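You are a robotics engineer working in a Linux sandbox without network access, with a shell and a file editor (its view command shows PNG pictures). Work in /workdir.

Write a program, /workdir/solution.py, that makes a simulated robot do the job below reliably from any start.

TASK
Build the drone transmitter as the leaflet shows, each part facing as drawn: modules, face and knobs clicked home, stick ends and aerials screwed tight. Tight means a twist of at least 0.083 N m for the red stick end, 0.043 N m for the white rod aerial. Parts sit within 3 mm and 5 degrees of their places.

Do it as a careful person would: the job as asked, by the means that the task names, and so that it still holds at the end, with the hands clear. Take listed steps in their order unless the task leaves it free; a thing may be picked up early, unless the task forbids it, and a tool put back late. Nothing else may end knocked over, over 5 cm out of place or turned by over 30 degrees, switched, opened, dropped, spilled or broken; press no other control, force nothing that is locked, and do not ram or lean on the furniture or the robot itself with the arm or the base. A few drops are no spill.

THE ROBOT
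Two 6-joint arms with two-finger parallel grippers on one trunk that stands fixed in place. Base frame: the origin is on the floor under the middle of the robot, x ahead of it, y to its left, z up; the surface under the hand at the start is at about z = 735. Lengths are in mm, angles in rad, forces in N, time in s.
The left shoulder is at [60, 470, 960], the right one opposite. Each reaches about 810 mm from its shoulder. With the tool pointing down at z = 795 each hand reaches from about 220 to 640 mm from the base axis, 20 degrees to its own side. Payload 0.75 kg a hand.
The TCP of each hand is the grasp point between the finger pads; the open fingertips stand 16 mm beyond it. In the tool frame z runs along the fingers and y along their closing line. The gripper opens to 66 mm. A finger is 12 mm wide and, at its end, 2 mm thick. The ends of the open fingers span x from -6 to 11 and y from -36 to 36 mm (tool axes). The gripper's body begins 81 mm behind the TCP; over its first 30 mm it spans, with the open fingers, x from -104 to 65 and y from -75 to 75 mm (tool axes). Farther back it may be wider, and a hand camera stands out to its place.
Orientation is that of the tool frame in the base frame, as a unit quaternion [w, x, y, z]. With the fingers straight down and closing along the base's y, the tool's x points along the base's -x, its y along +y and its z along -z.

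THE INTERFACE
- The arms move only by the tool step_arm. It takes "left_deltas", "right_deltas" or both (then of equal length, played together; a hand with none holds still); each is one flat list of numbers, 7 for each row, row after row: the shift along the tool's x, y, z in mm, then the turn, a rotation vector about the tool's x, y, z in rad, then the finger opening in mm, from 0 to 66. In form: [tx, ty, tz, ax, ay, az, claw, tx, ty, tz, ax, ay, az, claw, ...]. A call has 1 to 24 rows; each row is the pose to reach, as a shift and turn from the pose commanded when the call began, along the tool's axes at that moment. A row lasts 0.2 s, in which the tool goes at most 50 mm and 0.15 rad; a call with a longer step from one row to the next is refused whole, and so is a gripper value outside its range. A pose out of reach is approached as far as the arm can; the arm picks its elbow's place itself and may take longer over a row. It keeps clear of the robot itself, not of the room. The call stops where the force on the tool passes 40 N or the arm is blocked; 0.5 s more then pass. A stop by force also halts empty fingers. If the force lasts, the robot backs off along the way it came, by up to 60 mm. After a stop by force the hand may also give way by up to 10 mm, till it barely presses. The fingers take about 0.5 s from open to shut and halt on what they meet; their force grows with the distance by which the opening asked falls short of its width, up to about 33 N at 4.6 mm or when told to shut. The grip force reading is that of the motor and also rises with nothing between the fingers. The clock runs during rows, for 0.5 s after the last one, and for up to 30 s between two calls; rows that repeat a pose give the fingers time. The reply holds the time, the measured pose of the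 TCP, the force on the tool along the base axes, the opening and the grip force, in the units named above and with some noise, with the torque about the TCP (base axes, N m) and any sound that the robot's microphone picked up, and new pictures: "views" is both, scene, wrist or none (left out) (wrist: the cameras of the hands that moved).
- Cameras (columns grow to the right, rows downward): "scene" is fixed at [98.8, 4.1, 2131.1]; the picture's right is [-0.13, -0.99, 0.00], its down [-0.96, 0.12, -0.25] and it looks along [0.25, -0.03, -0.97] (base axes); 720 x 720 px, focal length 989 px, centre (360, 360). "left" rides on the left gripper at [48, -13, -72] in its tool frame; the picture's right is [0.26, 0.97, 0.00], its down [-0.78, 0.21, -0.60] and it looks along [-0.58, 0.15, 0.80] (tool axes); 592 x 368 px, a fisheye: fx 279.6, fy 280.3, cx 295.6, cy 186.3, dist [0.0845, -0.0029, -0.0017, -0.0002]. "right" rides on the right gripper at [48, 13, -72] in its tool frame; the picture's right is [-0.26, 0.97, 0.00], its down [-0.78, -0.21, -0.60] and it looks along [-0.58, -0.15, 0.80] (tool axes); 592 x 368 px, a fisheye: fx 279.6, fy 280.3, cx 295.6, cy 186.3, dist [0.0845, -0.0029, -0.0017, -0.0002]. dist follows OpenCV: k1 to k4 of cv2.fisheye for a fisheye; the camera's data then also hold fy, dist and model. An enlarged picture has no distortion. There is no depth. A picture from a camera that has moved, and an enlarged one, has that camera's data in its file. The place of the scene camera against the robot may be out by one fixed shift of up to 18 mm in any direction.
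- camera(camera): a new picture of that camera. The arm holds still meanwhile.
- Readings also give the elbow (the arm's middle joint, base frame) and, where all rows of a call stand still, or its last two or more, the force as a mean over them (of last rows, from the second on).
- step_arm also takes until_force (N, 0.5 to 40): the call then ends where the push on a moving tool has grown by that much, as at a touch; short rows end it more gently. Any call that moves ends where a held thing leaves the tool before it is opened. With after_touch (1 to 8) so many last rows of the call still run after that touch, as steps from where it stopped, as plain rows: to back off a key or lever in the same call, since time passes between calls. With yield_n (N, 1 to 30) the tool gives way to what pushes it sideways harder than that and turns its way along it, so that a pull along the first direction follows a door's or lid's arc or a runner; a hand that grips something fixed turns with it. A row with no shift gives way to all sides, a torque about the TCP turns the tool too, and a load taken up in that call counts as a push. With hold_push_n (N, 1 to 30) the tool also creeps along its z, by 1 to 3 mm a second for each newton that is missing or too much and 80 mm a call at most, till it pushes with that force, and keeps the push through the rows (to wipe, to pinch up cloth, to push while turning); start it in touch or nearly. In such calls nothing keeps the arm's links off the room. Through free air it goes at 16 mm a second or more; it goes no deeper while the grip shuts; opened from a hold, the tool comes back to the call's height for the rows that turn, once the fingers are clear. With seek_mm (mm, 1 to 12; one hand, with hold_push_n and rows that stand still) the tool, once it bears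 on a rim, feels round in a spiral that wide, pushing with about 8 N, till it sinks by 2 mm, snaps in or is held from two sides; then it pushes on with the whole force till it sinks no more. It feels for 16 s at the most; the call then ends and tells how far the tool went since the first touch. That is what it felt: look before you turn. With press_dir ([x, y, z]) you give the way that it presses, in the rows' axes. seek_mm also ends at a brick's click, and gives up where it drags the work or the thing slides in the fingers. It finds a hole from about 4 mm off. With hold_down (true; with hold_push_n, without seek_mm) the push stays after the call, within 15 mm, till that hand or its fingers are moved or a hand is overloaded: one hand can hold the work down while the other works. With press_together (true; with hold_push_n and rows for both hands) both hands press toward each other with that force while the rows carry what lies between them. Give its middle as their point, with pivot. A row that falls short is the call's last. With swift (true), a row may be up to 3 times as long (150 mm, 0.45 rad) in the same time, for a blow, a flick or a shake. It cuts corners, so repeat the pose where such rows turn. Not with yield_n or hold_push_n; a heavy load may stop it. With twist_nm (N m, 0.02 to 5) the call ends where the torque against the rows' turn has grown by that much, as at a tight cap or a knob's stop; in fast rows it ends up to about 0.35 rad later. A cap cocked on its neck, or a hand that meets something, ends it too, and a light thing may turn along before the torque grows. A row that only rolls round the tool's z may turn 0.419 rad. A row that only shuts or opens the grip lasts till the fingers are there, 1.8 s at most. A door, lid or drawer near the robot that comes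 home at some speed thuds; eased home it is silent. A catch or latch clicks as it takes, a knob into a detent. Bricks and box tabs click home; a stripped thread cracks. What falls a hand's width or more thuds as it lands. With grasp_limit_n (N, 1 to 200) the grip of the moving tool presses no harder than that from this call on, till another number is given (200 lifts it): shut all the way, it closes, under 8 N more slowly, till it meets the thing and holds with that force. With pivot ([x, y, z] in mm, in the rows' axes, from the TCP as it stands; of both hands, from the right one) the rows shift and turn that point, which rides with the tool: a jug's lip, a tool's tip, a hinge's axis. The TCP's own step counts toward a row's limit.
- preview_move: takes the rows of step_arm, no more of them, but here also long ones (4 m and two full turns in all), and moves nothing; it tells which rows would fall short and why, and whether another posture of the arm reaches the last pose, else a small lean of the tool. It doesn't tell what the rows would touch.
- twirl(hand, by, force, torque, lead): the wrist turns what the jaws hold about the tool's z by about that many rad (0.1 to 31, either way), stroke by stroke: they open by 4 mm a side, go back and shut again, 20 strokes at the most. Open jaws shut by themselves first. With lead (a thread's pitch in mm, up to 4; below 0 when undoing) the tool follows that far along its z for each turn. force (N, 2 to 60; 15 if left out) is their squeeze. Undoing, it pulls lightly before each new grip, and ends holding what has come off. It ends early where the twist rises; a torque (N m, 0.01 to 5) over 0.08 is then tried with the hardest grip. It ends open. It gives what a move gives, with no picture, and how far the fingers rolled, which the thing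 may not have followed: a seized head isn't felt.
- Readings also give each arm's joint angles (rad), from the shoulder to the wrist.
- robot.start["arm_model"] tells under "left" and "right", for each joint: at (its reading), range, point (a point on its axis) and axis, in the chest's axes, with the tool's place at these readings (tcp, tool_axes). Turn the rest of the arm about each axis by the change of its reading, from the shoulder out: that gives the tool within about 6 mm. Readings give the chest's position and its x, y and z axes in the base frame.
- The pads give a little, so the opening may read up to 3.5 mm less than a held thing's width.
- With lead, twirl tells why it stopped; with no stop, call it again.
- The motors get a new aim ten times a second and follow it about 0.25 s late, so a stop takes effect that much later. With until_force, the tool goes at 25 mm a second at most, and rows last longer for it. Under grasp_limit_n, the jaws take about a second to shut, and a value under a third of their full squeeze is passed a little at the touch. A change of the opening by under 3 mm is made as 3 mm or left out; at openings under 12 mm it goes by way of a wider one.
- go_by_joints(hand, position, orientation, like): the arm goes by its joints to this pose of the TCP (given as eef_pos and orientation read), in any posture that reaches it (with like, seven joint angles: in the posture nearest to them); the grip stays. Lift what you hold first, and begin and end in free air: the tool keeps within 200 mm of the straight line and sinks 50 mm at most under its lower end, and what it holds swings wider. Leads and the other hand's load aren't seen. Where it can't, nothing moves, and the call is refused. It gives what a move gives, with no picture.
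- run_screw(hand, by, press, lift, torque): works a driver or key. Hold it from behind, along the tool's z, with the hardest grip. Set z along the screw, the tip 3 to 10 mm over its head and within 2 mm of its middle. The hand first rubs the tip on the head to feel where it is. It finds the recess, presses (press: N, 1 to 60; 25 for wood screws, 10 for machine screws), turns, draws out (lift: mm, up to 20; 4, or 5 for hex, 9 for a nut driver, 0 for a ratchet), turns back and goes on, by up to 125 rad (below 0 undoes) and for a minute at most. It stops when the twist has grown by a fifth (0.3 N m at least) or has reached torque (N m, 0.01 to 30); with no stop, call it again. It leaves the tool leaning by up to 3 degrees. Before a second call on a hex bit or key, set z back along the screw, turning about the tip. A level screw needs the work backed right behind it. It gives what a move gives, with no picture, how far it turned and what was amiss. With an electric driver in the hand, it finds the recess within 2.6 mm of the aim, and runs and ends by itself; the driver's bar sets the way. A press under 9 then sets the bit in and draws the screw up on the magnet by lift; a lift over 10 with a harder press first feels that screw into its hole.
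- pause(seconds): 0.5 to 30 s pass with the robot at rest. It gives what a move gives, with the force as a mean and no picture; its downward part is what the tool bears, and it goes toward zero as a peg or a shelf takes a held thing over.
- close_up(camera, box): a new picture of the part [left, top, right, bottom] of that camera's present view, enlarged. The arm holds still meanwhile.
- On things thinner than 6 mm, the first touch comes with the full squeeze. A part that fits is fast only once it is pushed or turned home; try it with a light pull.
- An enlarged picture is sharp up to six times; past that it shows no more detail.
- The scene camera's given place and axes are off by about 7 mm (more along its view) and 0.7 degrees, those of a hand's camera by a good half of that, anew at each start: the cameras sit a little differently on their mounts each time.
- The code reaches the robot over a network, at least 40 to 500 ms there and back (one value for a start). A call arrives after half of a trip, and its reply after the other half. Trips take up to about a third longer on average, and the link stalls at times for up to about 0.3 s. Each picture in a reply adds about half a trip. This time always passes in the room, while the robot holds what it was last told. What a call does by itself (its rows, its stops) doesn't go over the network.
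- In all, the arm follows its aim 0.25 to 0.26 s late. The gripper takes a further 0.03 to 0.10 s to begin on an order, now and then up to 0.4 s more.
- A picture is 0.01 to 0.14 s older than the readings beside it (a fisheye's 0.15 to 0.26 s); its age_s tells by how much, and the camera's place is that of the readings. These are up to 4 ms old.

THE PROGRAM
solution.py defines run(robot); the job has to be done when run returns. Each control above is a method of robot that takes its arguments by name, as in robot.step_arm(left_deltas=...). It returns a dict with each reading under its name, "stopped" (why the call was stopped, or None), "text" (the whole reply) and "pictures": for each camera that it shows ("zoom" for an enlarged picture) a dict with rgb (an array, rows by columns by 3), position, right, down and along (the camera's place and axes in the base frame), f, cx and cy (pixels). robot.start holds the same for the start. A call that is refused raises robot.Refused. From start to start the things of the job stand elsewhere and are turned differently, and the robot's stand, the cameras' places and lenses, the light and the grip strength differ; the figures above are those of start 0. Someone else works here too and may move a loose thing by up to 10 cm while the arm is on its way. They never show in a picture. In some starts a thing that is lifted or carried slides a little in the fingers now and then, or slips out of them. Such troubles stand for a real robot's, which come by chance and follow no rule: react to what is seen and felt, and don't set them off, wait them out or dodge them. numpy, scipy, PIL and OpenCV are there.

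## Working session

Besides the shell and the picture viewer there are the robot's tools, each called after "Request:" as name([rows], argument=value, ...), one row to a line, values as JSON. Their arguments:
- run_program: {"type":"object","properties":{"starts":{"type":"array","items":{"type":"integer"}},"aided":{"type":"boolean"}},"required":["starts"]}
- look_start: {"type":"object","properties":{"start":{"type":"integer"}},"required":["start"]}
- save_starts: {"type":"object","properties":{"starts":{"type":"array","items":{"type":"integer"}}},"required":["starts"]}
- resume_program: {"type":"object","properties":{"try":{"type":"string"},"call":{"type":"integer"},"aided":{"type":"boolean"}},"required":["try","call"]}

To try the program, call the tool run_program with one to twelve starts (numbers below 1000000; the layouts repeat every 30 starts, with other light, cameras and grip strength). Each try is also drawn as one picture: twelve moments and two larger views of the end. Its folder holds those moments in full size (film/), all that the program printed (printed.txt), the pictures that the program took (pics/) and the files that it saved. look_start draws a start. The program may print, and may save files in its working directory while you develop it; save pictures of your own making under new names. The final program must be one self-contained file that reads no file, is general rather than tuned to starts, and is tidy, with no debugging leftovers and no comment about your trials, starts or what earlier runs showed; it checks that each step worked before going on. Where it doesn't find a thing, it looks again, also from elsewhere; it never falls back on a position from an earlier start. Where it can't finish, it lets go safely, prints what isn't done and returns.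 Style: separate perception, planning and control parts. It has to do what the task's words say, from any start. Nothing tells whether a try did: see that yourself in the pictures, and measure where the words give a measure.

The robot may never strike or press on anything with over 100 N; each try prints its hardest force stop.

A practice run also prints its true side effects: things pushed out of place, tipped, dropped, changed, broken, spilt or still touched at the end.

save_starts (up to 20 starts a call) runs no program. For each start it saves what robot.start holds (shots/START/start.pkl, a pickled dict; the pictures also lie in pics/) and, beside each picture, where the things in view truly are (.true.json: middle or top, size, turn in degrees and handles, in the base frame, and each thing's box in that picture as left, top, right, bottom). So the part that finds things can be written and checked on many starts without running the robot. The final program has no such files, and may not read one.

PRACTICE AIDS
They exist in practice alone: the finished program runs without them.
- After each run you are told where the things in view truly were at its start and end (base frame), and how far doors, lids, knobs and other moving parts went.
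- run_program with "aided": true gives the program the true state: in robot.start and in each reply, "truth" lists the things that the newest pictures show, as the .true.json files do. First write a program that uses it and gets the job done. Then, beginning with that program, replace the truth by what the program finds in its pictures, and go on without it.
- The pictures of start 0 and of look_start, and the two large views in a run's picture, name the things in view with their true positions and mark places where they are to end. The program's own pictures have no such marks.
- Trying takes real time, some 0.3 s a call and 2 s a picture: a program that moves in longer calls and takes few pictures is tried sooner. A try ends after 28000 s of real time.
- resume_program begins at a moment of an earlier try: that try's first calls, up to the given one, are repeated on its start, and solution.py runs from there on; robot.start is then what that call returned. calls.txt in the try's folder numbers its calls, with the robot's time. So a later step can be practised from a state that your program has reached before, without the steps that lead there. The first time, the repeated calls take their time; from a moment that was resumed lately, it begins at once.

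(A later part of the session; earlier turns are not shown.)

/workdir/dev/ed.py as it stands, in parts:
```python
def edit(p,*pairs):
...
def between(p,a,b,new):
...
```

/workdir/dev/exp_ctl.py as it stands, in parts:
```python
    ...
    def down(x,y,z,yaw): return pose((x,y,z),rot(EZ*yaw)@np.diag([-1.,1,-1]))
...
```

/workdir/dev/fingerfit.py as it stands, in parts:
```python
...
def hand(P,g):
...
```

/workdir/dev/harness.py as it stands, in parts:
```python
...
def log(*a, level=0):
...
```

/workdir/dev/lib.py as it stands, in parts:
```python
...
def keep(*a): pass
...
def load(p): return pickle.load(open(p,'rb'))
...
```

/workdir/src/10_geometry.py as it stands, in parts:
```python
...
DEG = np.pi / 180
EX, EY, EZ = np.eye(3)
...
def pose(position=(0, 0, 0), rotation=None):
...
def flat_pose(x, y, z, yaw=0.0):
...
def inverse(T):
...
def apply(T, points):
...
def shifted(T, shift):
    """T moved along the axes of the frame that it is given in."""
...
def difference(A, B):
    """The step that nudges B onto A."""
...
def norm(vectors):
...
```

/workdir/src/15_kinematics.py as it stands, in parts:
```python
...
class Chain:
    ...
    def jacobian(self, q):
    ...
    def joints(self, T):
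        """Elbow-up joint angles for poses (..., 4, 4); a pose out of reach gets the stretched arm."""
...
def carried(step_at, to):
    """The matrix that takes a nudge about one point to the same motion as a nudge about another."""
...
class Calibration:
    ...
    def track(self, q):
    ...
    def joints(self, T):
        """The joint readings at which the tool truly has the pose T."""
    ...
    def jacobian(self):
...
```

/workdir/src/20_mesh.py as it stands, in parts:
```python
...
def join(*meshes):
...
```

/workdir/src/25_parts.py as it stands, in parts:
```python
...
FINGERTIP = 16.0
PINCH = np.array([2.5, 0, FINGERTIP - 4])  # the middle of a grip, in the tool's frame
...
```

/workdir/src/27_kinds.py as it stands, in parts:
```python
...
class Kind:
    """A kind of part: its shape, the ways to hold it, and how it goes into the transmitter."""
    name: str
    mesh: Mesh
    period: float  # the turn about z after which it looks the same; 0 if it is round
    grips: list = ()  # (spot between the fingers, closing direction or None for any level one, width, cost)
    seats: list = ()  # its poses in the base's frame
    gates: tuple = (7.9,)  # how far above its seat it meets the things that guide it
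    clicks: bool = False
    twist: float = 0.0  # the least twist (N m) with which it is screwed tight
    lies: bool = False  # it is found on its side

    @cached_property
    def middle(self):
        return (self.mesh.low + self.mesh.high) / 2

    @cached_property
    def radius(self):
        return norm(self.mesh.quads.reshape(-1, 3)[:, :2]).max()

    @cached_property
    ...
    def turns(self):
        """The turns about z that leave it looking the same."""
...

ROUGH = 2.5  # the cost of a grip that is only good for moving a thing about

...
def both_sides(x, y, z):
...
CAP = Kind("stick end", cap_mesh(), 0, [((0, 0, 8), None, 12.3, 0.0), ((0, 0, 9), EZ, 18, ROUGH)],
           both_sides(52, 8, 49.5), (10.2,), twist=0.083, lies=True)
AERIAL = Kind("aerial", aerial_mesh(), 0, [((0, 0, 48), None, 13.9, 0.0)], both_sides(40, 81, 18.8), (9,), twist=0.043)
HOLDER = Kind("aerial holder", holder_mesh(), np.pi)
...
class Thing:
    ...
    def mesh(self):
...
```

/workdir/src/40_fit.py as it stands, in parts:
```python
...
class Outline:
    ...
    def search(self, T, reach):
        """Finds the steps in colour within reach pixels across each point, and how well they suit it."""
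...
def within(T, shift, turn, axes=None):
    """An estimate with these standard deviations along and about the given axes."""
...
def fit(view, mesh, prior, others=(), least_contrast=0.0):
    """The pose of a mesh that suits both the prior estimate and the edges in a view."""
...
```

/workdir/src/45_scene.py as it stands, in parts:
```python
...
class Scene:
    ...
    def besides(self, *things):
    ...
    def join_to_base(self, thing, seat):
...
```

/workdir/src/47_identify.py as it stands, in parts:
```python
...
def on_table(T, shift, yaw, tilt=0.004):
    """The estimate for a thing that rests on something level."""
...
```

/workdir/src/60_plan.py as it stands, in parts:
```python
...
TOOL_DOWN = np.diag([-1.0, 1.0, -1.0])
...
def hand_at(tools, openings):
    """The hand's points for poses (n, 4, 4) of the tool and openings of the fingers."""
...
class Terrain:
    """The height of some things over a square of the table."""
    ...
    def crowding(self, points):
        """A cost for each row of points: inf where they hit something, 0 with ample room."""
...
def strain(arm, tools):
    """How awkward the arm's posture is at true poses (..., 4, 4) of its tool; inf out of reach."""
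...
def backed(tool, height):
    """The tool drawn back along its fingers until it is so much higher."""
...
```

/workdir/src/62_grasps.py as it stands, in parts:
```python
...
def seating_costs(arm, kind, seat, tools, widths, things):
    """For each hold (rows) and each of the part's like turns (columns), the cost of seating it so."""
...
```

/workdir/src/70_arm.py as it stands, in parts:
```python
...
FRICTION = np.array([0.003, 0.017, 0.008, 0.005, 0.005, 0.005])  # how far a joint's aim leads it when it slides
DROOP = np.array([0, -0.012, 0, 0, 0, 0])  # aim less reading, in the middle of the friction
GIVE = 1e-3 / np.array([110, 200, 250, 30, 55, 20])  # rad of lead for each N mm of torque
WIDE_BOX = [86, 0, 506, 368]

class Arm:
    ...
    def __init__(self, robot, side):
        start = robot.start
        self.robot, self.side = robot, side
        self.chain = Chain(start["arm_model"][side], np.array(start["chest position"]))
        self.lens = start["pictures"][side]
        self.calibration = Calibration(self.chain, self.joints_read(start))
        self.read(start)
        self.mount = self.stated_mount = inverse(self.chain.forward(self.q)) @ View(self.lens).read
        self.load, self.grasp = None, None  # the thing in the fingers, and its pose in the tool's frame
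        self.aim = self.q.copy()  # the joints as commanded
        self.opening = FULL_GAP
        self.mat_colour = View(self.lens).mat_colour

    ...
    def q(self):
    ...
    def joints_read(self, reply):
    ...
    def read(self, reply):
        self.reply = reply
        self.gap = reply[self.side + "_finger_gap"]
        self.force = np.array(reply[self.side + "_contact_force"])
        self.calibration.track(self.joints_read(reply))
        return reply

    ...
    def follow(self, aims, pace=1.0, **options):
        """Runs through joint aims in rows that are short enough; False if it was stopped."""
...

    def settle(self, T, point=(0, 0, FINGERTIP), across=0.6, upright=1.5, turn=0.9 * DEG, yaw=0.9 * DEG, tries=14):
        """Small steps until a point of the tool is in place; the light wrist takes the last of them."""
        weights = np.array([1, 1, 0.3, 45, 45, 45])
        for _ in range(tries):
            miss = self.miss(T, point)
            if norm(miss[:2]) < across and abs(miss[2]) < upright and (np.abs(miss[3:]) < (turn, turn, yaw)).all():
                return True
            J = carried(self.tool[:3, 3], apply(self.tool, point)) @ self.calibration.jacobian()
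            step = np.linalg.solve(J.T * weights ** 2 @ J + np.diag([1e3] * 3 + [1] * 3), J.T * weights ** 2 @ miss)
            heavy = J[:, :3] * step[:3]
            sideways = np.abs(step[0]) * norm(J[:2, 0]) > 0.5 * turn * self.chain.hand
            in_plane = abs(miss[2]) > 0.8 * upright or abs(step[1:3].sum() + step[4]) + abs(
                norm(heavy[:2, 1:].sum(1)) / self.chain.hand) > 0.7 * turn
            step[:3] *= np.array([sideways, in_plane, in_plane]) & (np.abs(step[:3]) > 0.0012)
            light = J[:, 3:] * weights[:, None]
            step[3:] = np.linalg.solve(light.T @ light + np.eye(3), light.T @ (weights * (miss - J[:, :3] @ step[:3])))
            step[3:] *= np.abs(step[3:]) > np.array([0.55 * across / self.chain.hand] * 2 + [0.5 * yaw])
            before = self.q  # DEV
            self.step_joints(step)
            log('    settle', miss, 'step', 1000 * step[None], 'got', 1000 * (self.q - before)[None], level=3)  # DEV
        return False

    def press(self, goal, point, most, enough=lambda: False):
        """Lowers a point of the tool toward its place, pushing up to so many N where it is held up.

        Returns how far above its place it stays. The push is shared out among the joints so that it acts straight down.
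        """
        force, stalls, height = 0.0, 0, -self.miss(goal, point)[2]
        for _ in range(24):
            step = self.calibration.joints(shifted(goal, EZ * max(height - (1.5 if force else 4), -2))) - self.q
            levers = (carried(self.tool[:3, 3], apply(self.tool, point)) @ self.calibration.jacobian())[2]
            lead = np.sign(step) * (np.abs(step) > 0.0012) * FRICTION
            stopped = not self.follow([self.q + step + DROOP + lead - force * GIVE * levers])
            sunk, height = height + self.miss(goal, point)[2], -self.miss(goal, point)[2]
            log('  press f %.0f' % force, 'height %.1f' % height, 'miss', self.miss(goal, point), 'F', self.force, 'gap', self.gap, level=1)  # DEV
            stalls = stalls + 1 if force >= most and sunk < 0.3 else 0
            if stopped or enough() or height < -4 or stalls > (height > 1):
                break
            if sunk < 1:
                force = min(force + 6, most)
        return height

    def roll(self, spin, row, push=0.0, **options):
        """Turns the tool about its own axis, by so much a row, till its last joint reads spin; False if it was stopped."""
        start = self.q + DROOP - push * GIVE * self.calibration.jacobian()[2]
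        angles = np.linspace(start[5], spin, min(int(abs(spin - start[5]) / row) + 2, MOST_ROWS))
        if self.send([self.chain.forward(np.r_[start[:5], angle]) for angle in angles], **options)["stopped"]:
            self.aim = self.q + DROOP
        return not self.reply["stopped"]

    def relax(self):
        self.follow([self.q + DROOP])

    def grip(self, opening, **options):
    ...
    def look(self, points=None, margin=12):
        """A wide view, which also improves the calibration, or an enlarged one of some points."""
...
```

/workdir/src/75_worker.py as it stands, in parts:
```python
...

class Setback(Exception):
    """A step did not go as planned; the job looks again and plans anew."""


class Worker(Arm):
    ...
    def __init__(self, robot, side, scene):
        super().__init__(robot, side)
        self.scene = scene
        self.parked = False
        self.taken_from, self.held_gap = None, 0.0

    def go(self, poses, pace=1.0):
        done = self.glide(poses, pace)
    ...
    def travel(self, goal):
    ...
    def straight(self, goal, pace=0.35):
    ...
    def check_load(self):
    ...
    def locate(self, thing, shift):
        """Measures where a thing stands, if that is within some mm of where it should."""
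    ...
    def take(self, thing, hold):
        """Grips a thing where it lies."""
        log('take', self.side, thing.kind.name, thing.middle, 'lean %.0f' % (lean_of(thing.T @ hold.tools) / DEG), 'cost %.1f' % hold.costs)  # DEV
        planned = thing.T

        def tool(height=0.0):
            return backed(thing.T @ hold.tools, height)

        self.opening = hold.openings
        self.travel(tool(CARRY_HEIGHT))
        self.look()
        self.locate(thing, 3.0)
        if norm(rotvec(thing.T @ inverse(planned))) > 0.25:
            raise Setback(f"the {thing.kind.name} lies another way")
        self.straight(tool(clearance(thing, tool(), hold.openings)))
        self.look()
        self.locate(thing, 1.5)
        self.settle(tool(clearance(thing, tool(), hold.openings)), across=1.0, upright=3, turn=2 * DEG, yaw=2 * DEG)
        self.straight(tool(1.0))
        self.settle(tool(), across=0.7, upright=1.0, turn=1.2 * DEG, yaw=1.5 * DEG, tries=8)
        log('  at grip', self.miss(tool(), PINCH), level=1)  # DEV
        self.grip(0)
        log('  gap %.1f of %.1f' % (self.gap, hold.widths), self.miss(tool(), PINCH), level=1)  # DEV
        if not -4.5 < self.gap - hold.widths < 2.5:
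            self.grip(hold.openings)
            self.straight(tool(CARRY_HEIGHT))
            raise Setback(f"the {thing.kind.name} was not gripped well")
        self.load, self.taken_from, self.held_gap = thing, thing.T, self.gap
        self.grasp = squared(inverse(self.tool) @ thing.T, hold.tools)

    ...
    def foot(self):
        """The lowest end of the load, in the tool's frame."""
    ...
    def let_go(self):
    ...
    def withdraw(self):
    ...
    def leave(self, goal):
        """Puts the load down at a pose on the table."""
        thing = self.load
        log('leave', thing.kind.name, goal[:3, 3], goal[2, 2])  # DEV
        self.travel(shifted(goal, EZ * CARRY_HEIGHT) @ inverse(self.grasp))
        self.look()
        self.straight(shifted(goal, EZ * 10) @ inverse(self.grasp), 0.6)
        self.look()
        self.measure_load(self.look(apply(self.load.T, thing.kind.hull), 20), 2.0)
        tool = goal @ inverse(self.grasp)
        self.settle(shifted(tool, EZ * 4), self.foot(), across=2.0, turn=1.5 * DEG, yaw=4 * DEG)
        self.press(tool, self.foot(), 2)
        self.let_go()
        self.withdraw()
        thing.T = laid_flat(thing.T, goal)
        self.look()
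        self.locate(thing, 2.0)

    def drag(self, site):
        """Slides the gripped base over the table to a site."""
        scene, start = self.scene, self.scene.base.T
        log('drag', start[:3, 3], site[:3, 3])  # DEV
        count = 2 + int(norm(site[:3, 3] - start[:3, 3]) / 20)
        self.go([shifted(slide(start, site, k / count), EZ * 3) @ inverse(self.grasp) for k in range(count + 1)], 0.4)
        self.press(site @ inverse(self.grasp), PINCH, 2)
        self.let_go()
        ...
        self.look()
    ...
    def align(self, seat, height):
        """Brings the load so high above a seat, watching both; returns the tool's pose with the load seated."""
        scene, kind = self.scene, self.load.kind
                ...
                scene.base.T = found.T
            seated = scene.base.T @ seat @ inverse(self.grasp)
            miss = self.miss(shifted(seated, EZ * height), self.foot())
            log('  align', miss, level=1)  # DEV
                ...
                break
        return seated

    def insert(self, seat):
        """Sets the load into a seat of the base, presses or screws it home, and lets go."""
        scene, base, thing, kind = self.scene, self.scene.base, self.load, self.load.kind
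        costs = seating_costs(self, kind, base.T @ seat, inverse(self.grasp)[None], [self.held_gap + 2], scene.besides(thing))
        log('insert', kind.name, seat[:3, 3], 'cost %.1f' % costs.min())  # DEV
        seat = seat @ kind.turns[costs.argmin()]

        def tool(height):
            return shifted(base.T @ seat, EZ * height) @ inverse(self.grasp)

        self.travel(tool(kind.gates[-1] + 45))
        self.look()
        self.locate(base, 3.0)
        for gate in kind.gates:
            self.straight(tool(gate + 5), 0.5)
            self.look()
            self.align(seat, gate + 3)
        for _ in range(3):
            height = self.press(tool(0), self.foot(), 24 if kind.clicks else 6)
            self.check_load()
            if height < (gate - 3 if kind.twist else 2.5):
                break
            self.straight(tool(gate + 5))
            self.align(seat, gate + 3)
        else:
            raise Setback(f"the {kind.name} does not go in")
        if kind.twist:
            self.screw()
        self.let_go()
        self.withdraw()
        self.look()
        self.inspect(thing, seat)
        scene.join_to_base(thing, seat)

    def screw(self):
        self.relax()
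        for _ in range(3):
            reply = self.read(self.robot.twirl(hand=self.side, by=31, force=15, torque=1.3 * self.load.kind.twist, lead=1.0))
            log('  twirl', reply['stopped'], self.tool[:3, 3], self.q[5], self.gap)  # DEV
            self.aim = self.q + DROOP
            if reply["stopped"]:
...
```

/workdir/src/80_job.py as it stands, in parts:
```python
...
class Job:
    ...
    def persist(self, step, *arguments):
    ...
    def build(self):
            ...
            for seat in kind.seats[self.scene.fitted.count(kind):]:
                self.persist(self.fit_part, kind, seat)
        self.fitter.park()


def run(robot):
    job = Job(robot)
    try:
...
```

```bash
cd /workdir && python3 - <<'EOF'
exec(open('/workdir/dev/ed.py').read())
print(open('/workdir/dev/ed.py').read())
EOF
cat src/40_fit.py; sed -n 1,95p src/30_view.py
```

```text
def edit(p,*pairs):
    p='/workdir/'+p; s=open(p).read()
    for a,b in pairs:
        assert a in s,(p,a); s=s.replace(a,b)
    open(p,'w').write(s)
def between(p,a,b,new):
    p='/workdir/'+p; s=open(p).read(); i=s.index(a); j=s.index(b,i) if b else len(s); open(p,'w').write(s[:i]+new+s[j:])


# =============================================================================
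# Perception: fitting a shape to the edges in a picture
# =============================================================================

def shaded(material, normals):
    """The tone that faces of these materials and directions are expected to have."""
    return np.log(ALBEDO[material] * (0.55 + 0.45 * np.clip(normals[:, 2:], -0.3, 1)) + 25)


class Outline:
    """Points on the edges of a mesh that a view shows, and the steps in colour found across them."""

    def __init__(self, view, mesh, T, others=(), count=500):
        self.view = view
        to_camera = inverse(view.T) @ T
        eye = inverse(to_camera)[:3, 3]
        front = ((eye - mesh.quads[:, 0]) * mesh.normals).sum(1) > 0
        a, b = front[mesh.sides.T]
        chosen = np.flatnonzero((mesh.crease & (a | b)) | (a != b))
        ends = apply(to_camera, mesh.edges[chosen])
        seen = view.pixels(ends)
        keep = (ends[..., 2].min(1) > 15) & (seen.max(1) > 0).all(1) & (seen.min(1) < view.size).all(1)
        chosen, lengths = chosen[keep], np.minimum(norm(seen[keep, 1] - seen[keep, 0]), 600)
        total = np.r_[0, np.cumsum(lengths)]
        spacing = max(total[-1] / (2 * count), 3.0)
        marks = np.arange(spacing / 2, total[-1], spacing)
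        k = np.searchsorted(total, marks) - 1
        self.edge, self.fraction = chosen[k], (marks - total[k]) / lengths[k]
        self.points, self.tangents = self.on_mesh(mesh)
        pixels, normals, local = self.project(T)

        quads = np.concatenate([apply(to_camera, mesh.quads)] + [view.local(other.quads) for other in others])
        holes = np.concatenate([np.zeros(len(mesh.quads), bool)]
                               + [other.material == MATERIAL["open"] for other in others] + [[False]])
        tones = np.concatenate([shaded(mesh.material, mesh.normals @ T[:3, :3].T)]
                               + [shaded(other.material, other.normals) for other in others]
                               + [shaded([MATERIAL["mat"]], EZ[None])])
        both = np.concatenate([pixels - normals, pixels + normals])
        depth, face = cast(quads, view.rays(both))
        through = holes[face]
        depth[through], face[through] = cast(quads[:len(mesh.quads)], view.rays(both[through]))
        depth, face = depth.reshape(2, -1), face.reshape(2, -1)
        own = (face >= 0) & (face < len(mesh.quads))
        slack = 0.6 + 4 * local[:, 2] / view.f + 9 * ~mesh.crease[self.edge]
        keep = (view.inside(pixels, 4) & (depth.min(0) > local[:, 2] - slack)
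                & (own & (depth < local[:, 2] + 3 * slack)).any(0) & (face[0] != face[1]))
        if view.hand is not None:
            wide = np.concatenate([pixels - 5 * normals, pixels + 5 * normals])
            keep &= np.isinf(cast(view.hand.quads, view.rays(wide))[0]).reshape(2, -1).all(0)
        self.contrast = tones[face[1]] - tones[face[0]]
        self.only(keep)

    def on_mesh(self, mesh):
        start, end = mesh.edges[self.edge, 0], mesh.edges[self.edge, 1]
        return start + (end - start) * self.fraction[:, None], unit(end - start)

    def project(self, T):
        to_camera = inverse(self.view.T) @ T
        local = apply(to_camera, self.points)
        pixels = self.view.pixels(local)
        along = unit(self.view.pixels(local + 0.05 * self.tangents @ to_camera[:3, :3].T) - pixels)
        return pixels, np.c_[-along[:, 1], along[:, 0]], local

    def only(self, keep):
        self.contrast, self.edge, self.fraction = self.contrast[keep], self.edge[keep], self.fraction[keep]
        self.points, self.tangents = self.points[keep], self.tangents[keep]

    def slopes(self, T):
        """How many pixels each point moves across its edge by a nudge of T."""
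        _, normals, local = self.project(T)
        pull = np.c_[normals, -(normals * local[:, :2]).sum(1) / local[:, 2]] * (self.view.f / local[:, 2:])
        pull = pull @ self.view.T[:3, :3].T
        return np.c_[pull, np.cross(self.points @ T[:3, :3].T, pull)]

    def search(self, T, reach):
        """Finds the steps in colour within reach pixels across each point, and how well they suit it."""
        self.origin, self.normals, _ = self.project(T)
        self.stride = max(1.0, reach / 40)
        steps = np.arange(-np.ceil(reach / self.stride) - 2, np.ceil(reach / self.stride) + 2.1) * self.stride
        line = self.origin[:, None] + steps[None, :, None] * self.normals[:, None]
        along = np.c_[self.normals[:, 1], -self.normals[:, 0]][:, None]
        profile = sum(sample(self.view.tone, line + side * along) for side in (-2, 0, 2)) / 3
        change = profile[:, 2:] - profile[:, :-2]
        size = norm(change)
        expected = norm(self.contrast)[:, None]
        agree = (change * self.contrast[:, None]).sum(2) / np.maximum(size * expected, 1e-6)
        trust = np.clip(expected / 0.4, 0, 0.85)
        faint = np.maximum(0.08, 0.12 * expected)
        suit = size ** 2 / (size ** 2 + faint ** 2) * (1 - trust + trust * np.clip(agree + 0.3, 0, 1))
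        before, middle, after = size[:, :-2], size[:, 1:-1], size[:, 2:]
        peak = (middle > before) & (middle >= after)
        vertex = 0.5 * (before - after) / np.minimum(before - 2 * middle + after, -1e-9)
        self.offsets = steps[2:-2] + self.stride * np.where(peak, vertex, 0)
        self.suit = suit[:, 1:-1] * peak

    def scores(self, moves, spread):
        """How well the edges suit after each of many moves (pixels across, one row for each)."""
        width = self.suit.shape[1]
        table = np.zeros_like(self.suit)
        padded = np.pad(self.suit, ((0, 0), (width, width)))
        span = min(int(2.5 * spread / self.stride) + 1, width)
        for k in range(-span, span + 1):
            table = np.maximum(table, padded[:, width + k:2 * width + k] * np.exp(-0.5 * (k * self.stride / spread) ** 2))
        index = np.clip(moves / self.stride + width / 2, 0, width - 1).astype(np.intp)
        return table.ravel()[index + width * np.arange(len(table))].mean(1)

    def match(self, T, spread):
        """Each point's distance to the steps near it (pixels), its weight, and the best step's merit."""
        moved = ((self.view.project(apply(T, self.points)) - self.origin) * self.normals).sum(1)
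        gap = self.offsets - moved[:, None]
        weights = self.suit * np.exp(-0.5 * (gap / spread) ** 2)
        total, best = weights.sum(1), weights.max(1)
        return (weights * gap).sum(1) / np.maximum(total, 1e-9), best * total / (total + 0.05), best


@dataclass
class Estimate:
    """A pose, the covariance of a nudge of it, and the share of its edges that a picture bore out."""
    T: np.ndarray
    cov: np.ndarray
    support: float = 0.0


def within(T, shift, turn, axes=None):
    """An estimate with these standard deviations along and about the given axes."""
    frame = np.kron(np.eye(2), np.eye(3) if axes is None else axes[:3, :3])
    spread = np.r_[np.broadcast_to(shift, 3), np.broadcast_to(turn, 3)]
    return Estimate(T, frame @ np.diag(spread ** 2 + 1e-10) @ frame.T)


TRIALS = np.r_[np.zeros((1, 6)), np.random.default_rng(1).normal(size=(1199, 6))]


def fit(view, mesh, prior, others=(), least_contrast=0.0):
    """The pose of a mesh that suits both the prior estimate and the edges in a view."""
    def edges(T, count):
        found = Outline(view, mesh, T, others, count)
        if len(found.points) < count / 3:
            found = Outline(view, mesh, T, others, 6 * count)
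        found.only(norm(found.contrast) >= least_contrast)
        return found

    T, root, stiffness = prior.T, np.linalg.cholesky(prior.cov), np.linalg.inv(prior.cov)
    per_mm = view.f / norm(view.local(apply(T, (mesh.low + mesh.high) / 2)))
    sharp = max(1.0, 0.2 * per_mm)
    spread = np.inf
    for scale in 0.4 ** np.arange(4):
        outline = edges(T, 160)
        if len(outline.points) < 12:
            return Estimate(prior.T, prior.cov)
        steps = scale * TRIALS @ root.T
        moves = steps @ outline.slopes(T).T
        spread = max(0.22 * np.sqrt((moves ** 2).mean()), sharp)
        outline.search(T, 13 * spread)
        away = steps + difference(T, prior.T)
        T = nudged(T, steps[np.argmax(outline.scores(moves, spread) - 0.004 * (away @ stiffness * away).sum(1))])
        if spread <= 1.5 * sharp:
            break
    outline = edges(T, 500)
    if len(outline.points) < 12:
        return Estimate(prior.T, prior.cov)
    outline.search(T, 4 * spread + 3)
    trust = min(1.0, 60 / len(outline.points)) / (0.7 * sharp) ** 2
    for spread in np.r_[np.geomspace(1.3 * spread, sharp, 5), sharp]:
        miss, weights, merit = outline.match(T, spread)
        J = outline.slopes(T)
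        weighted = J.T * weights * trust
        cov = np.linalg.inv(weighted @ J + stiffness)
        T = nudged(T, cov @ (1.2 * weighted @ miss + stiffness @ difference(prior.T, T)))
    return Estimate(T, (cov + cov.T) / 2, merit.mean())

# =============================================================================
# Perception: pictures, and the camera's true place from the grid of the mat
# =============================================================================

GRID_PITCH = 50.0
CHANNELS = np.array([[1 / 3, 1 / 3, 1 / 3], [1, 0, -1], [0, 1, -1]])


class View:
    """An undistorted picture. T is the camera's pose, first as read, then as located."""

    def __init__(self, picture, usual_mat=(4.9, -0.65, -0.3)):
        self.rgb = picture["rgb"]
        self.f = float(picture["f"])
        self.centre = np.array([picture["cx"], picture["cy"]], float) - 0.5
        u, _, vt = np.linalg.svd(np.array([picture["right"], picture["down"], picture["along"]], float).T)
        self.read = pose(picture["position"], u @ vt)
        self.T, self.usual_mat = self.read, np.array(usual_mat)
        self.size = np.array(self.rgb.shape[1::-1])
        self.hand = None  # mesh of the fingers, in the camera's frame
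        self.tone = np.log(cv2.GaussianBlur(self.rgb.astype(np.float32), (0, 0), 0.8) + 25)

    @cached_property
    def colour(self):
        """Each pixel's brightness, redness and greenness against blue, on a log scale."""
        smooth = np.log(cv2.GaussianBlur(self.rgb.astype(np.float32), (0, 0), 1.3) + 8)
        return cv2.transform(smooth, CHANNELS)

    @cached_property
    def mat_colour(self):
        bright, red, green = self.colour[::4, ::4].reshape(-1, 3).T
        likely = (red < -0.3) & (red > -1.1) & (green < -0.08) & (green > -0.5) & (bright > np.log(55))
        if likely.mean() < 0.25:
            return self.usual_mat
        return np.array([np.median(channel[likely]) for channel in (bright, red, green)])

    @cached_property
    def mat(self):
        bright, red, green = cv2.split(self.colour - self.mat_colour.astype(np.float32))
        return (np.abs(red) < 0.22) & (np.abs(green - 0.45 * red) < 0.08) & (bright > -0.8)

    def local(self, points):
        return (np.asarray(points, float) - self.T[:3, 3]) @ self.T[:3, :3]

    def pixels(self, local):
        return self.f * local[..., :2] / np.maximum(local[..., 2:], 1.0) + self.centre

    def project(self, points):
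        return self.pixels(self.local(points))

    def rays(self, pixels):
        return np.c_[(pixels - self.centre) / self.f, np.ones(len(pixels))]

    def on_plane(self, pixels, z=TABLE_Z):
        rays = self.rays(pixels) @ self.T[:3, :3].T
        return self.T[:3, 3] + rays * ((z - self.T[2, 3]) / np.minimum(rays[:, 2], -1e-3))[:, None]

    def inside(self, pixels, margin=0):
        return ((pixels >= margin) & (pixels <= self.size - 1 - margin)).all(-1)


def sample(image, pixels):
    """Bilinear values of an image at pixels of shape (n, m, 2)."""
    return cv2.remap(image, pixels.astype(np.float32), None, cv2.INTER_LINEAR, borderMode=cv2.BORDER_REPLICATE)


def cast(quads, rays):
    """Depth and index of the first quad (camera frame) that each ray meets; inf and -1 for none."""
    depth, index = np.full(len(rays), np.inf), np.full(len(rays), -1)
    normals = np.cross(quads[:, 2] - quads[:, 0], quads[:, 3] - quads[:, 1])
    offsets = (normals * quads[:, 0]).sum(1)
    if len(rays) == 0:
        return depth, index
    flat = quads[..., :2] / np.maximum(quads[..., 2:], 1e-3)
    low, high = flat.min(1), flat.max(1)
    facing = (offsets < 0) & (quads[..., 2].max(1) > 0)
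    order = np.argsort(rays[:, 1])
    for part in np.array_split(order, 1 + len(rays) // 400):
        r = rays[part].astype(np.float32)
        near = np.flatnonzero(facing & (low <= r[:, :2].max(0)).all(1) & (high >= r[:, :2].min(0)).all(1))
        if len(near) == 0:
            continue
        corners = quads[near].transpose(1, 0, 2)
        walls = np.cross(corners, np.roll(corners, -1, 0)).astype(np.float32)
        hit = r @ walls[0].T <= 0
        for wall in walls[1:]:
            hit &= r @ wall.T <= 0
        i, j = np.nonzero(hit)
        i, j = part[i], near[j]
        along = offsets[j] / np.minimum((normals[j] * rays[i]).sum(1), -1e-9)
        far_first = np.argsort(-along)
        depth[i[far_first]], index[i[far_first]] = along[far_first], j[far_first]
    return depth, index
```

```bash
cd /workdir && python3 - <<'EOF'
exec(open('/workdir/dev/ed.py').read())
edit('src/27_kinds.py',
 ('''    twist: float = 0.0  # the least twist (N m) with which it is screwed tight
''','''    twist: float = 0.0  # the least twist (N m) with which it is screwed tight
    thread: float = 0.0  # how far it turns on its way down
    squeeze: float = 200.0  # the grip (N) with which it is tightened; the fingers slip before it comes to harm
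'''),
 ('both_sides(52, 8, 49.5), (10.2,), twist=0.083, lies=True)','both_sides(52, 8, 50.6), (9.1,), twist=0.083, thread=8 * np.pi, lies=True)'),
 ('both_sides(40, 81, 18.8), (9,), twist=0.043)','both_sides(40, 81, 20), (7.8,),\n              twist=0.043, thread=12 * np.pi, squeeze=24.0)'),
 ('ROUGH = 2.5 ','THREAD_LEAD = 0.7 / (2 * np.pi)  # mm for each rad\nROUGH = 2.5 '))
between('src/70_arm.py','    def press(','    def roll(','''    def press(self, goal, point, most, guided=0.0, enough=lambda: False):
        """Lowers a point of the tool toward its place, pushing with up to so many N where it is held up.

        Waist and elbow rest, and the push is shared out among the joints so that it acts straight down.
        Less than guided mm above its place, it lets the work steer it. Returns how far above its place it stays.
        """
        force, stalls, waits, height = 0.0, 0, 0, -self.miss(goal, point)[2]
        for _ in range(30):
            wanted = self.miss(goal, point) * (height > guided)
            waits = waits + 1 if norm(wanted[:2]) > 0.8 and force < 5 and waits < 2 else 0
            wanted[2], joints = (0, [3, 4, 5]) if waits else (-2, [1, 3, 4, 5])
            J, step = self.jacobian_at(point), np.zeros(6)
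            step[joints] = np.linalg.lstsq(J[:, joints] * POSE_WEIGHTS[:, None], wanted * POSE_WEIGHTS, rcond=None)[0]
            start = self.q + DROOP + np.sign(step) * (np.abs(step) > 0.0012) * FRICTION - force * GIVE * J[2]
            stopped = not self.follow([start, start + step])
            sunk, height = height + self.miss(goal, point)[2], -self.miss(goal, point)[2]
            log('  press f %.0f' % force, 'height %.1f' % height, 'miss', self.miss(goal, point), 'F', self.force, 'gap', self.gap, 'wait', waits, level=1)  # DEV
            stalls = stalls + 1 if force >= most and sunk < 0.3 else 0
            if stopped or enough() or height < -4 or stalls > (height > 1):
                break
            if not waits:
                force = np.clip(force + (2 - sunk) * (0.9 if force < 3 else 2.5), -3, most)
        return height

    def wiggle(self):
        """Circles and twists the tool a little while it keeps up its push."""
        angles = np.linspace(0, 4 * np.pi, 17)
        ways = np.c_[np.zeros((17, 3)), np.sin(angles), np.cos(angles), np.sin(1.5 * angles)]
        self.follow(self.aim + 0.022 * np.sin(angles / 4)[:, None] * ways)

''')
edit('src/70_arm.py',
 ('WIDE_BOX =','POSE_WEIGHTS = np.array([1, 1, 1, 45, 45, 45])  # mm that count as much as a mm or a rad of error\nWIDE_BOX ='),
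 ('''        self.read(start)
''','''        self.clicked = False  # whether something has been heard to snap home
        self.read(start)
'''),
 ('''        self.calibration.track(self.joints_read(reply))
''','''        self.clicked |= any(line.startswith("heard") and ("snap" in line or "click" in line)
                            for line in reply["text"].splitlines())
        self.calibration.track(self.joints_read(reply))
'''),
 ('weights = np.array([1, 1, 0.3, 45, 45, 45])','weights = POSE_WEIGHTS * (1, 1, 0.3, 1, 1, 1)'),
 ('J = carried(self.tool[:3, 3], apply(self.tool, point)) @ self.calibration.jacobian()\n            step = np.linalg.solve','J = self.jacobian_at(point)\n            step = np.linalg.solve'),
 ('''    def settle(self''','''    def jacobian_at(self, point):
        return carried(self.tool[:3, 3], apply(self.tool, point)) @ self.calibration.jacobian()

    def settle(self'''),
 ('''    def relax(self):''','''    def twist(self):
        """The torque that holds against a roll of the tool, as a mean of three readings."""
        replies = [self.reply] + [self.read(self.robot.pause(seconds=0.5)) for _ in range(2)]
        log('  twists', [r[self.side + "_torque"][2] for r in replies], level=1)  # DEV
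        return -np.mean([reply[self.side + "_torque"] for reply in replies], 0) @ self.tool[:3, 2]

    def relax(self):'''))
edit('src/75_worker.py',
 ('''        self.grip(0)
        log('  gap''','''        self.grip(0, grasp_limit_n=200)
        log('  gap'''),
 ('self.press(tool, self.foot(), 2)','self.press(tool, self.foot(), 4)'),
 ('self.press(site @ inverse(self.grasp), PINCH, 2)','self.press(site @ inverse(self.grasp), PINCH, 3, np.inf)'),
 ('''"""Brings the load so high above a seat, watching both; returns the tool's pose with the load seated."""''','''"""Brings the load so high above a seat, watching both."""'''),
 ('''            seated = scene.base.T @ seat @ inverse(self.grasp)
            miss = self.miss(shifted(seated, EZ * height), self.foot())''','''            miss = self.miss(shifted(scene.base.T @ seat, EZ * height) @ inverse(self.grasp), self.foot())'''),
 ('''                break
        return seated
''','''                break
'''))
between('src/75_worker.py','    def insert(',None,'''    def insert(self, seat):
        """Sets the load into a seat of the base, presses it home or starts it on its thread, and lets go."""
        scene, base, thing, kind = self.scene, self.scene.base, self.load, self.load.kind
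        costs = seating_costs(self, kind, base.T @ seat, inverse(self.grasp)[None], [self.held_gap + 2], scene.besides(thing))
        log('insert', kind.name, seat[:3, 3], 'cost %.1f' % costs.min())  # DEV
        seat = seat @ kind.turns[costs.argmin()]

        def tool(height):
            return shifted(base.T @ seat, EZ * height) @ inverse(self.grasp)

        def enters():
            height = self.press(tool(0), self.foot(), 6, gate - 2.5)
            self.check_load()
            return height < max(3.6, 1.5 + kind.thread * THREAD_LEAD)

        self.travel(tool(kind.gates[-1] + 45))
        self.look()
        self.locate(base, 3.0)
        self.clicked = False
        for gate in kind.gates:
            self.straight(tool(gate + 5), 0.5)
            self.look()
            self.align(seat, gate + 3)
        for _ in range(4):
            if enters():
                break
            log('  WIGGLE')  # DEV
            self.wiggle()
            if enters():
                break
            log('  AGAIN')  # DEV
            self.straight(tool(gate + 5))
            self.align(seat, gate + 3)
        else:
            raise Setback(f"the {kind.name} does not go in")
        if kind.clicks and not self.clicked:
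            self.press(tool(0), self.foot(), 22, np.inf, lambda: self.clicked)
        self.unturned = kind.thread
        if kind.thread:
            self.stroke()
        self.let_go()
        self.withdraw()
        self.look()
        miss = self.inspect(thing, seat, self.unturned * THREAD_LEAD)
        if not (self.clicked or kind.thread) and (norm(miss[:2]) > 2.5 or miss[2] > 4 or norm(miss[3:]) > 4.5 * DEG):
            raise Setback(f"the {kind.name} does not sit in its place")
        scene.join_to_base(thing, seat)

    def inspect(self, thing, seat, height=0.0):
        """Measures where a thing is that should be so high above a seat; returns how far off it is."""
        base = self.scene.base
        thing.T = shifted(base.T @ seat, EZ * height)
        view = self.look(apply(thing.T, thing.kind.hull), 50)
        first = fit(view, base.kind.mesh, on_table(base.T, 1.5, 0.006), [thing.mesh])
        base.T = first.T
        place = shifted(base.T @ seat, EZ * height)
        prior = within(place, [1, 1, 2.5], [0.02, 0.02, 0.02 * bool(thing.kind.period)])
        found = fit(view, thing.kind.mesh, prior, [base.mesh])
        thing.T = found.T
        keep('inspect', view, thing.kind, prior, found, [base.mesh])  # DEV
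        log('inspect', thing.kind.name, 'support %.2f %.2f' % (first.support, found.support), difference(found.T, place), 'clicked', self.clicked)  # DEV
        return difference(found.T, place)

    def hover(self, spot, opening):
        """Brings the upright hand over a spot (a pose in the base's frame); returns the tool's pose with its tips there."""
        base = self.scene.base
        upright = np.array([flat_pose(0, 0, FINGERTIP, yaw) @ pose(rotation=TOOL_DOWN) for yaw in np.arange(24) * 15 * DEG])
        tools = base.T @ spot @ upright
        terrain = Terrain(self.scene.besides(base), base.middle)
        tool = spot @ upright[(strain(self, tools) + terrain.crowding(hand_at(tools, np.full(24, opening)))).argmin()]
        self.opening = opening
        self.travel(backed(base.T @ tool, 45))
        self.look()
        self.locate(base, 3.0)
        return tool

    def push_home(self, kind, seat):
        """Presses a part with the fingertips until it clicks."""
        base, tips = self.scene.base, np.array([3.2, 0, FINGERTIP])
        log('push home', kind.name)  # DEV
        tool = self.hover(seat @ pose((*kind.grips[0][0][:2], kind.mesh.high[2])), 8.0) @ pose(-tips * EX)
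        self.straight(backed(base.T @ tool, 8))
        self.look()
        self.locate(base, 1.5)
        self.settle(backed(base.T @ tool, 6), across=1.0, turn=1.5 * DEG, yaw=10 * DEG)
        self.press(base.T @ tool, tips, 31, 4, lambda: self.clicked)
        self.relax()
        self.withdraw()
        return self.clicked

    def stroke(self):
        """Turns the gripped part down its thread: as far as the wrist goes, but only a little near the end."""
        spin = self.q[5]
        if self.unturned > 1:
            self.roll(min(spin + self.unturned - 0.2, SPIN_LIMIT), 0.3, 5, twist_nm=0.12)
        else:
            self.roll(spin + LAST_STROKE, 0.1, 5)
        self.unturned -= self.q[5] - spin

    def tighten(self, kind, seat):
        """Screws a part down that is on its thread, with a new grip for each stroke; True once it withstands its twist."""
        base, ((_, _, height), _, width, _) = self.scene.base, kind.grips[0]
        spot = seat @ pose(EZ * (height + PINCH[2] - FINGERTIP))

        def tool():
            upright = base.T @ spot @ pose(EZ * (FINGERTIP + max(self.unturned, 0) * THREAD_LEAD), TOOL_DOWN)
            return upright @ flat_pose(0, 0, 0, self.q[5] - self.calibration.joints(upright)[5])

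        self.hover(spot, width + 12)
        self.straight(backed(tool(), kind.mesh.high[2] - height + 10 if kind.lies else 20))
        firm = 0
        for _ in range(20):
            self.roll(-SPIN_LIMIT if self.unturned > 1 else min(self.q[5], SPIN_LIMIT - 1), 0.4)
            self.look()
            self.locate(base, 2.0)
            self.settle(tool(), PINCH * EZ, across=0.7, upright=1.2, turn=1.2 * DEG, yaw=np.inf)
            self.grip(0, grasp_limit_n=kind.squeeze)
            gripped = self.gap > width - 3
            if gripped:
                self.stroke()
                firm = firm + 1 if self.unturned < 1 and self.twist() > kind.twist + 0.025 else 0
            log('  stroke left %.2f firm %d' % (self.unturned, firm), 'gap', self.gap, self.miss(tool(), PINCH * EZ)[:3])  # DEV
            self.relax()
            self.grip(width + 9)
            if firm == 2 or not gripped:
                break
        self.withdraw()
        return firm == 2
''')
edit('src/75_worker.py',
 ('class Setback(','SPIN_LIMIT, LAST_STROKE = 2.7, 0.5\n\n\nclass Setback('),
 ('''        self.taken_from, self.held_gap = None, 0.0
''','''        self.taken_from, self.held_gap = None, 0.0
        self.unturned = 0.0  # how far the part that was last started on a thread has yet to turn
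'''))
edit('src/80_job.py',
 ('''                self.persist(self.fit_part, kind, seat)
''','''                self.persist(self.fit_part, kind, seat)
                if kind.clicks and not self.fitter.clicked:
                    self.persist(self.fitter.push_home, kind, seat)
                if kind.thread:
                    self.persist(self.fitter.tighten, kind, seat)
'''))
EOF
python3 dev/build.py; python3 -c "
import pickle;r=pickle.load(open('/workdir/shots/1/start.pkl','rb'));print(r.keys())"
```

```text
2421 lines {}
dict_keys(['stopped', 'text', 'time_s', 'left_eef_pos', 'left_orientation', 'left_contact_force', 'left_torque', 'left_finger_gap', 'left_grasp_force', 'left_joint angles', 'left_elbow', 'right_eef_pos', 'right_orientation', 'right_contact_force', 'right_torque', 'right_finger_gap', 'right_grasp_force', 'right_joint angles', 'right_elbow', 'chest position', 'chest axes', 'pictures', 'arm_model'])
```

```bash
cd /workdir && python3 - <<'EOF'
exec(open('/workdir/dev/ed.py').read())
edit('src/75_worker.py',
 ('def hover(self, spot, opening):','def hover(self, spot, height, opening):'),
 ('self.travel(backed(base.T @ tool, 45))','self.travel(backed(base.T @ tool, height))'),
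 ('kind.mesh.high[2])), 8.0)','kind.mesh.high[2])), 45, 8)'),
 ('''        self.hover(spot, width + 12)
        self.straight(backed(tool(), kind.mesh.high[2] - height + 10 if kind.lies else 20))
''','''        self.hover(spot, kind.mesh.high[2] - height + 30, width + 14)
        self.straight(backed(tool(), 3))
'''),
 ('''        self.press(base.T @ tool, tips, 31, 4, lambda: self.clicked)
        self.relax()
        self.withdraw()
        return self.clicked
''','''        height = self.press(base.T @ tool, tips, 31, 4, lambda: self.clicked)
        self.relax()
        self.withdraw()
        return self.clicked or height < -1.5
'''))
EOF
python3 dev/build.py
cat > dev/sum.py <<'EOF'
import sys,re,glob,os
# one compact line per run: events
for run in sorted(glob.glob('/workdir/runs/%s_*'%sys.argv[1]),key=lambda p:int(p.split('start')[-1])):
    if len(sys.argv)>2 and run.split('start')[-1] not in sys.argv[2:]: continue
    ev=[]; n=0
    for l in open(run+'/log.txt'):
        w=l.split()
        if not w: continue
        if not w[0].isdigit():
            if 'Error' in l or 'Refused' in l: ev.append(l.strip()[:120])
            continue
        if w[0]!='0': continue
        c,t=w[1],' '.join(w[2:])
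        if t.startswith('SETBACK'): ev.append(f'{c}:{t[8:].replace("the ","")}')
        elif t.startswith(('WIGGLE','AGAIN','push home','STUCK','EXC','gone')): ev.append(f'{c}:{t[:50]}')
        elif t.startswith('REPLY'):
            if 'stopped' in t: ev.append(f'{c}:STOP({re.sub(r".*hand.: ","",t).split(";")[0][:34]})') if 'torque grew' not in t and 'left the tool' not in t else None
            m=re.search(r"heard: ([^']*)",t)
            if m and m[1]!='snap': ev.append(f'{c}:<{m[1]}>')
        elif t.startswith('lacking') and '[]' not in t: ev.append(t)
        elif t.startswith('mount False'): ev.append(t[:11])
        elif t.startswith('inspect'):
            n+=1; m=re.search(r'inspect (.*) support (\S+) (\S+) \[(.*) \| (.*)\]',t); d=[float(x) for x in (m[4]+' '+m[5]).split()]
            if max(map(abs,d[:2]))>1.5 or abs(d[2])>2.5 or max(map(abs,d[3:]))>2.5 or float(m[3])<.35: ev.append(f'{c}:insp {m[1]} s{m[3]} [{m[4]}|{m[5]}]')
        elif t.startswith('END'): ev.append(f'END {c} calls, {t[4:]}')
    print(os.path.basename(run),f'({n})','; '.join(ev))
EOF
```

```text
2421 lines {}
```

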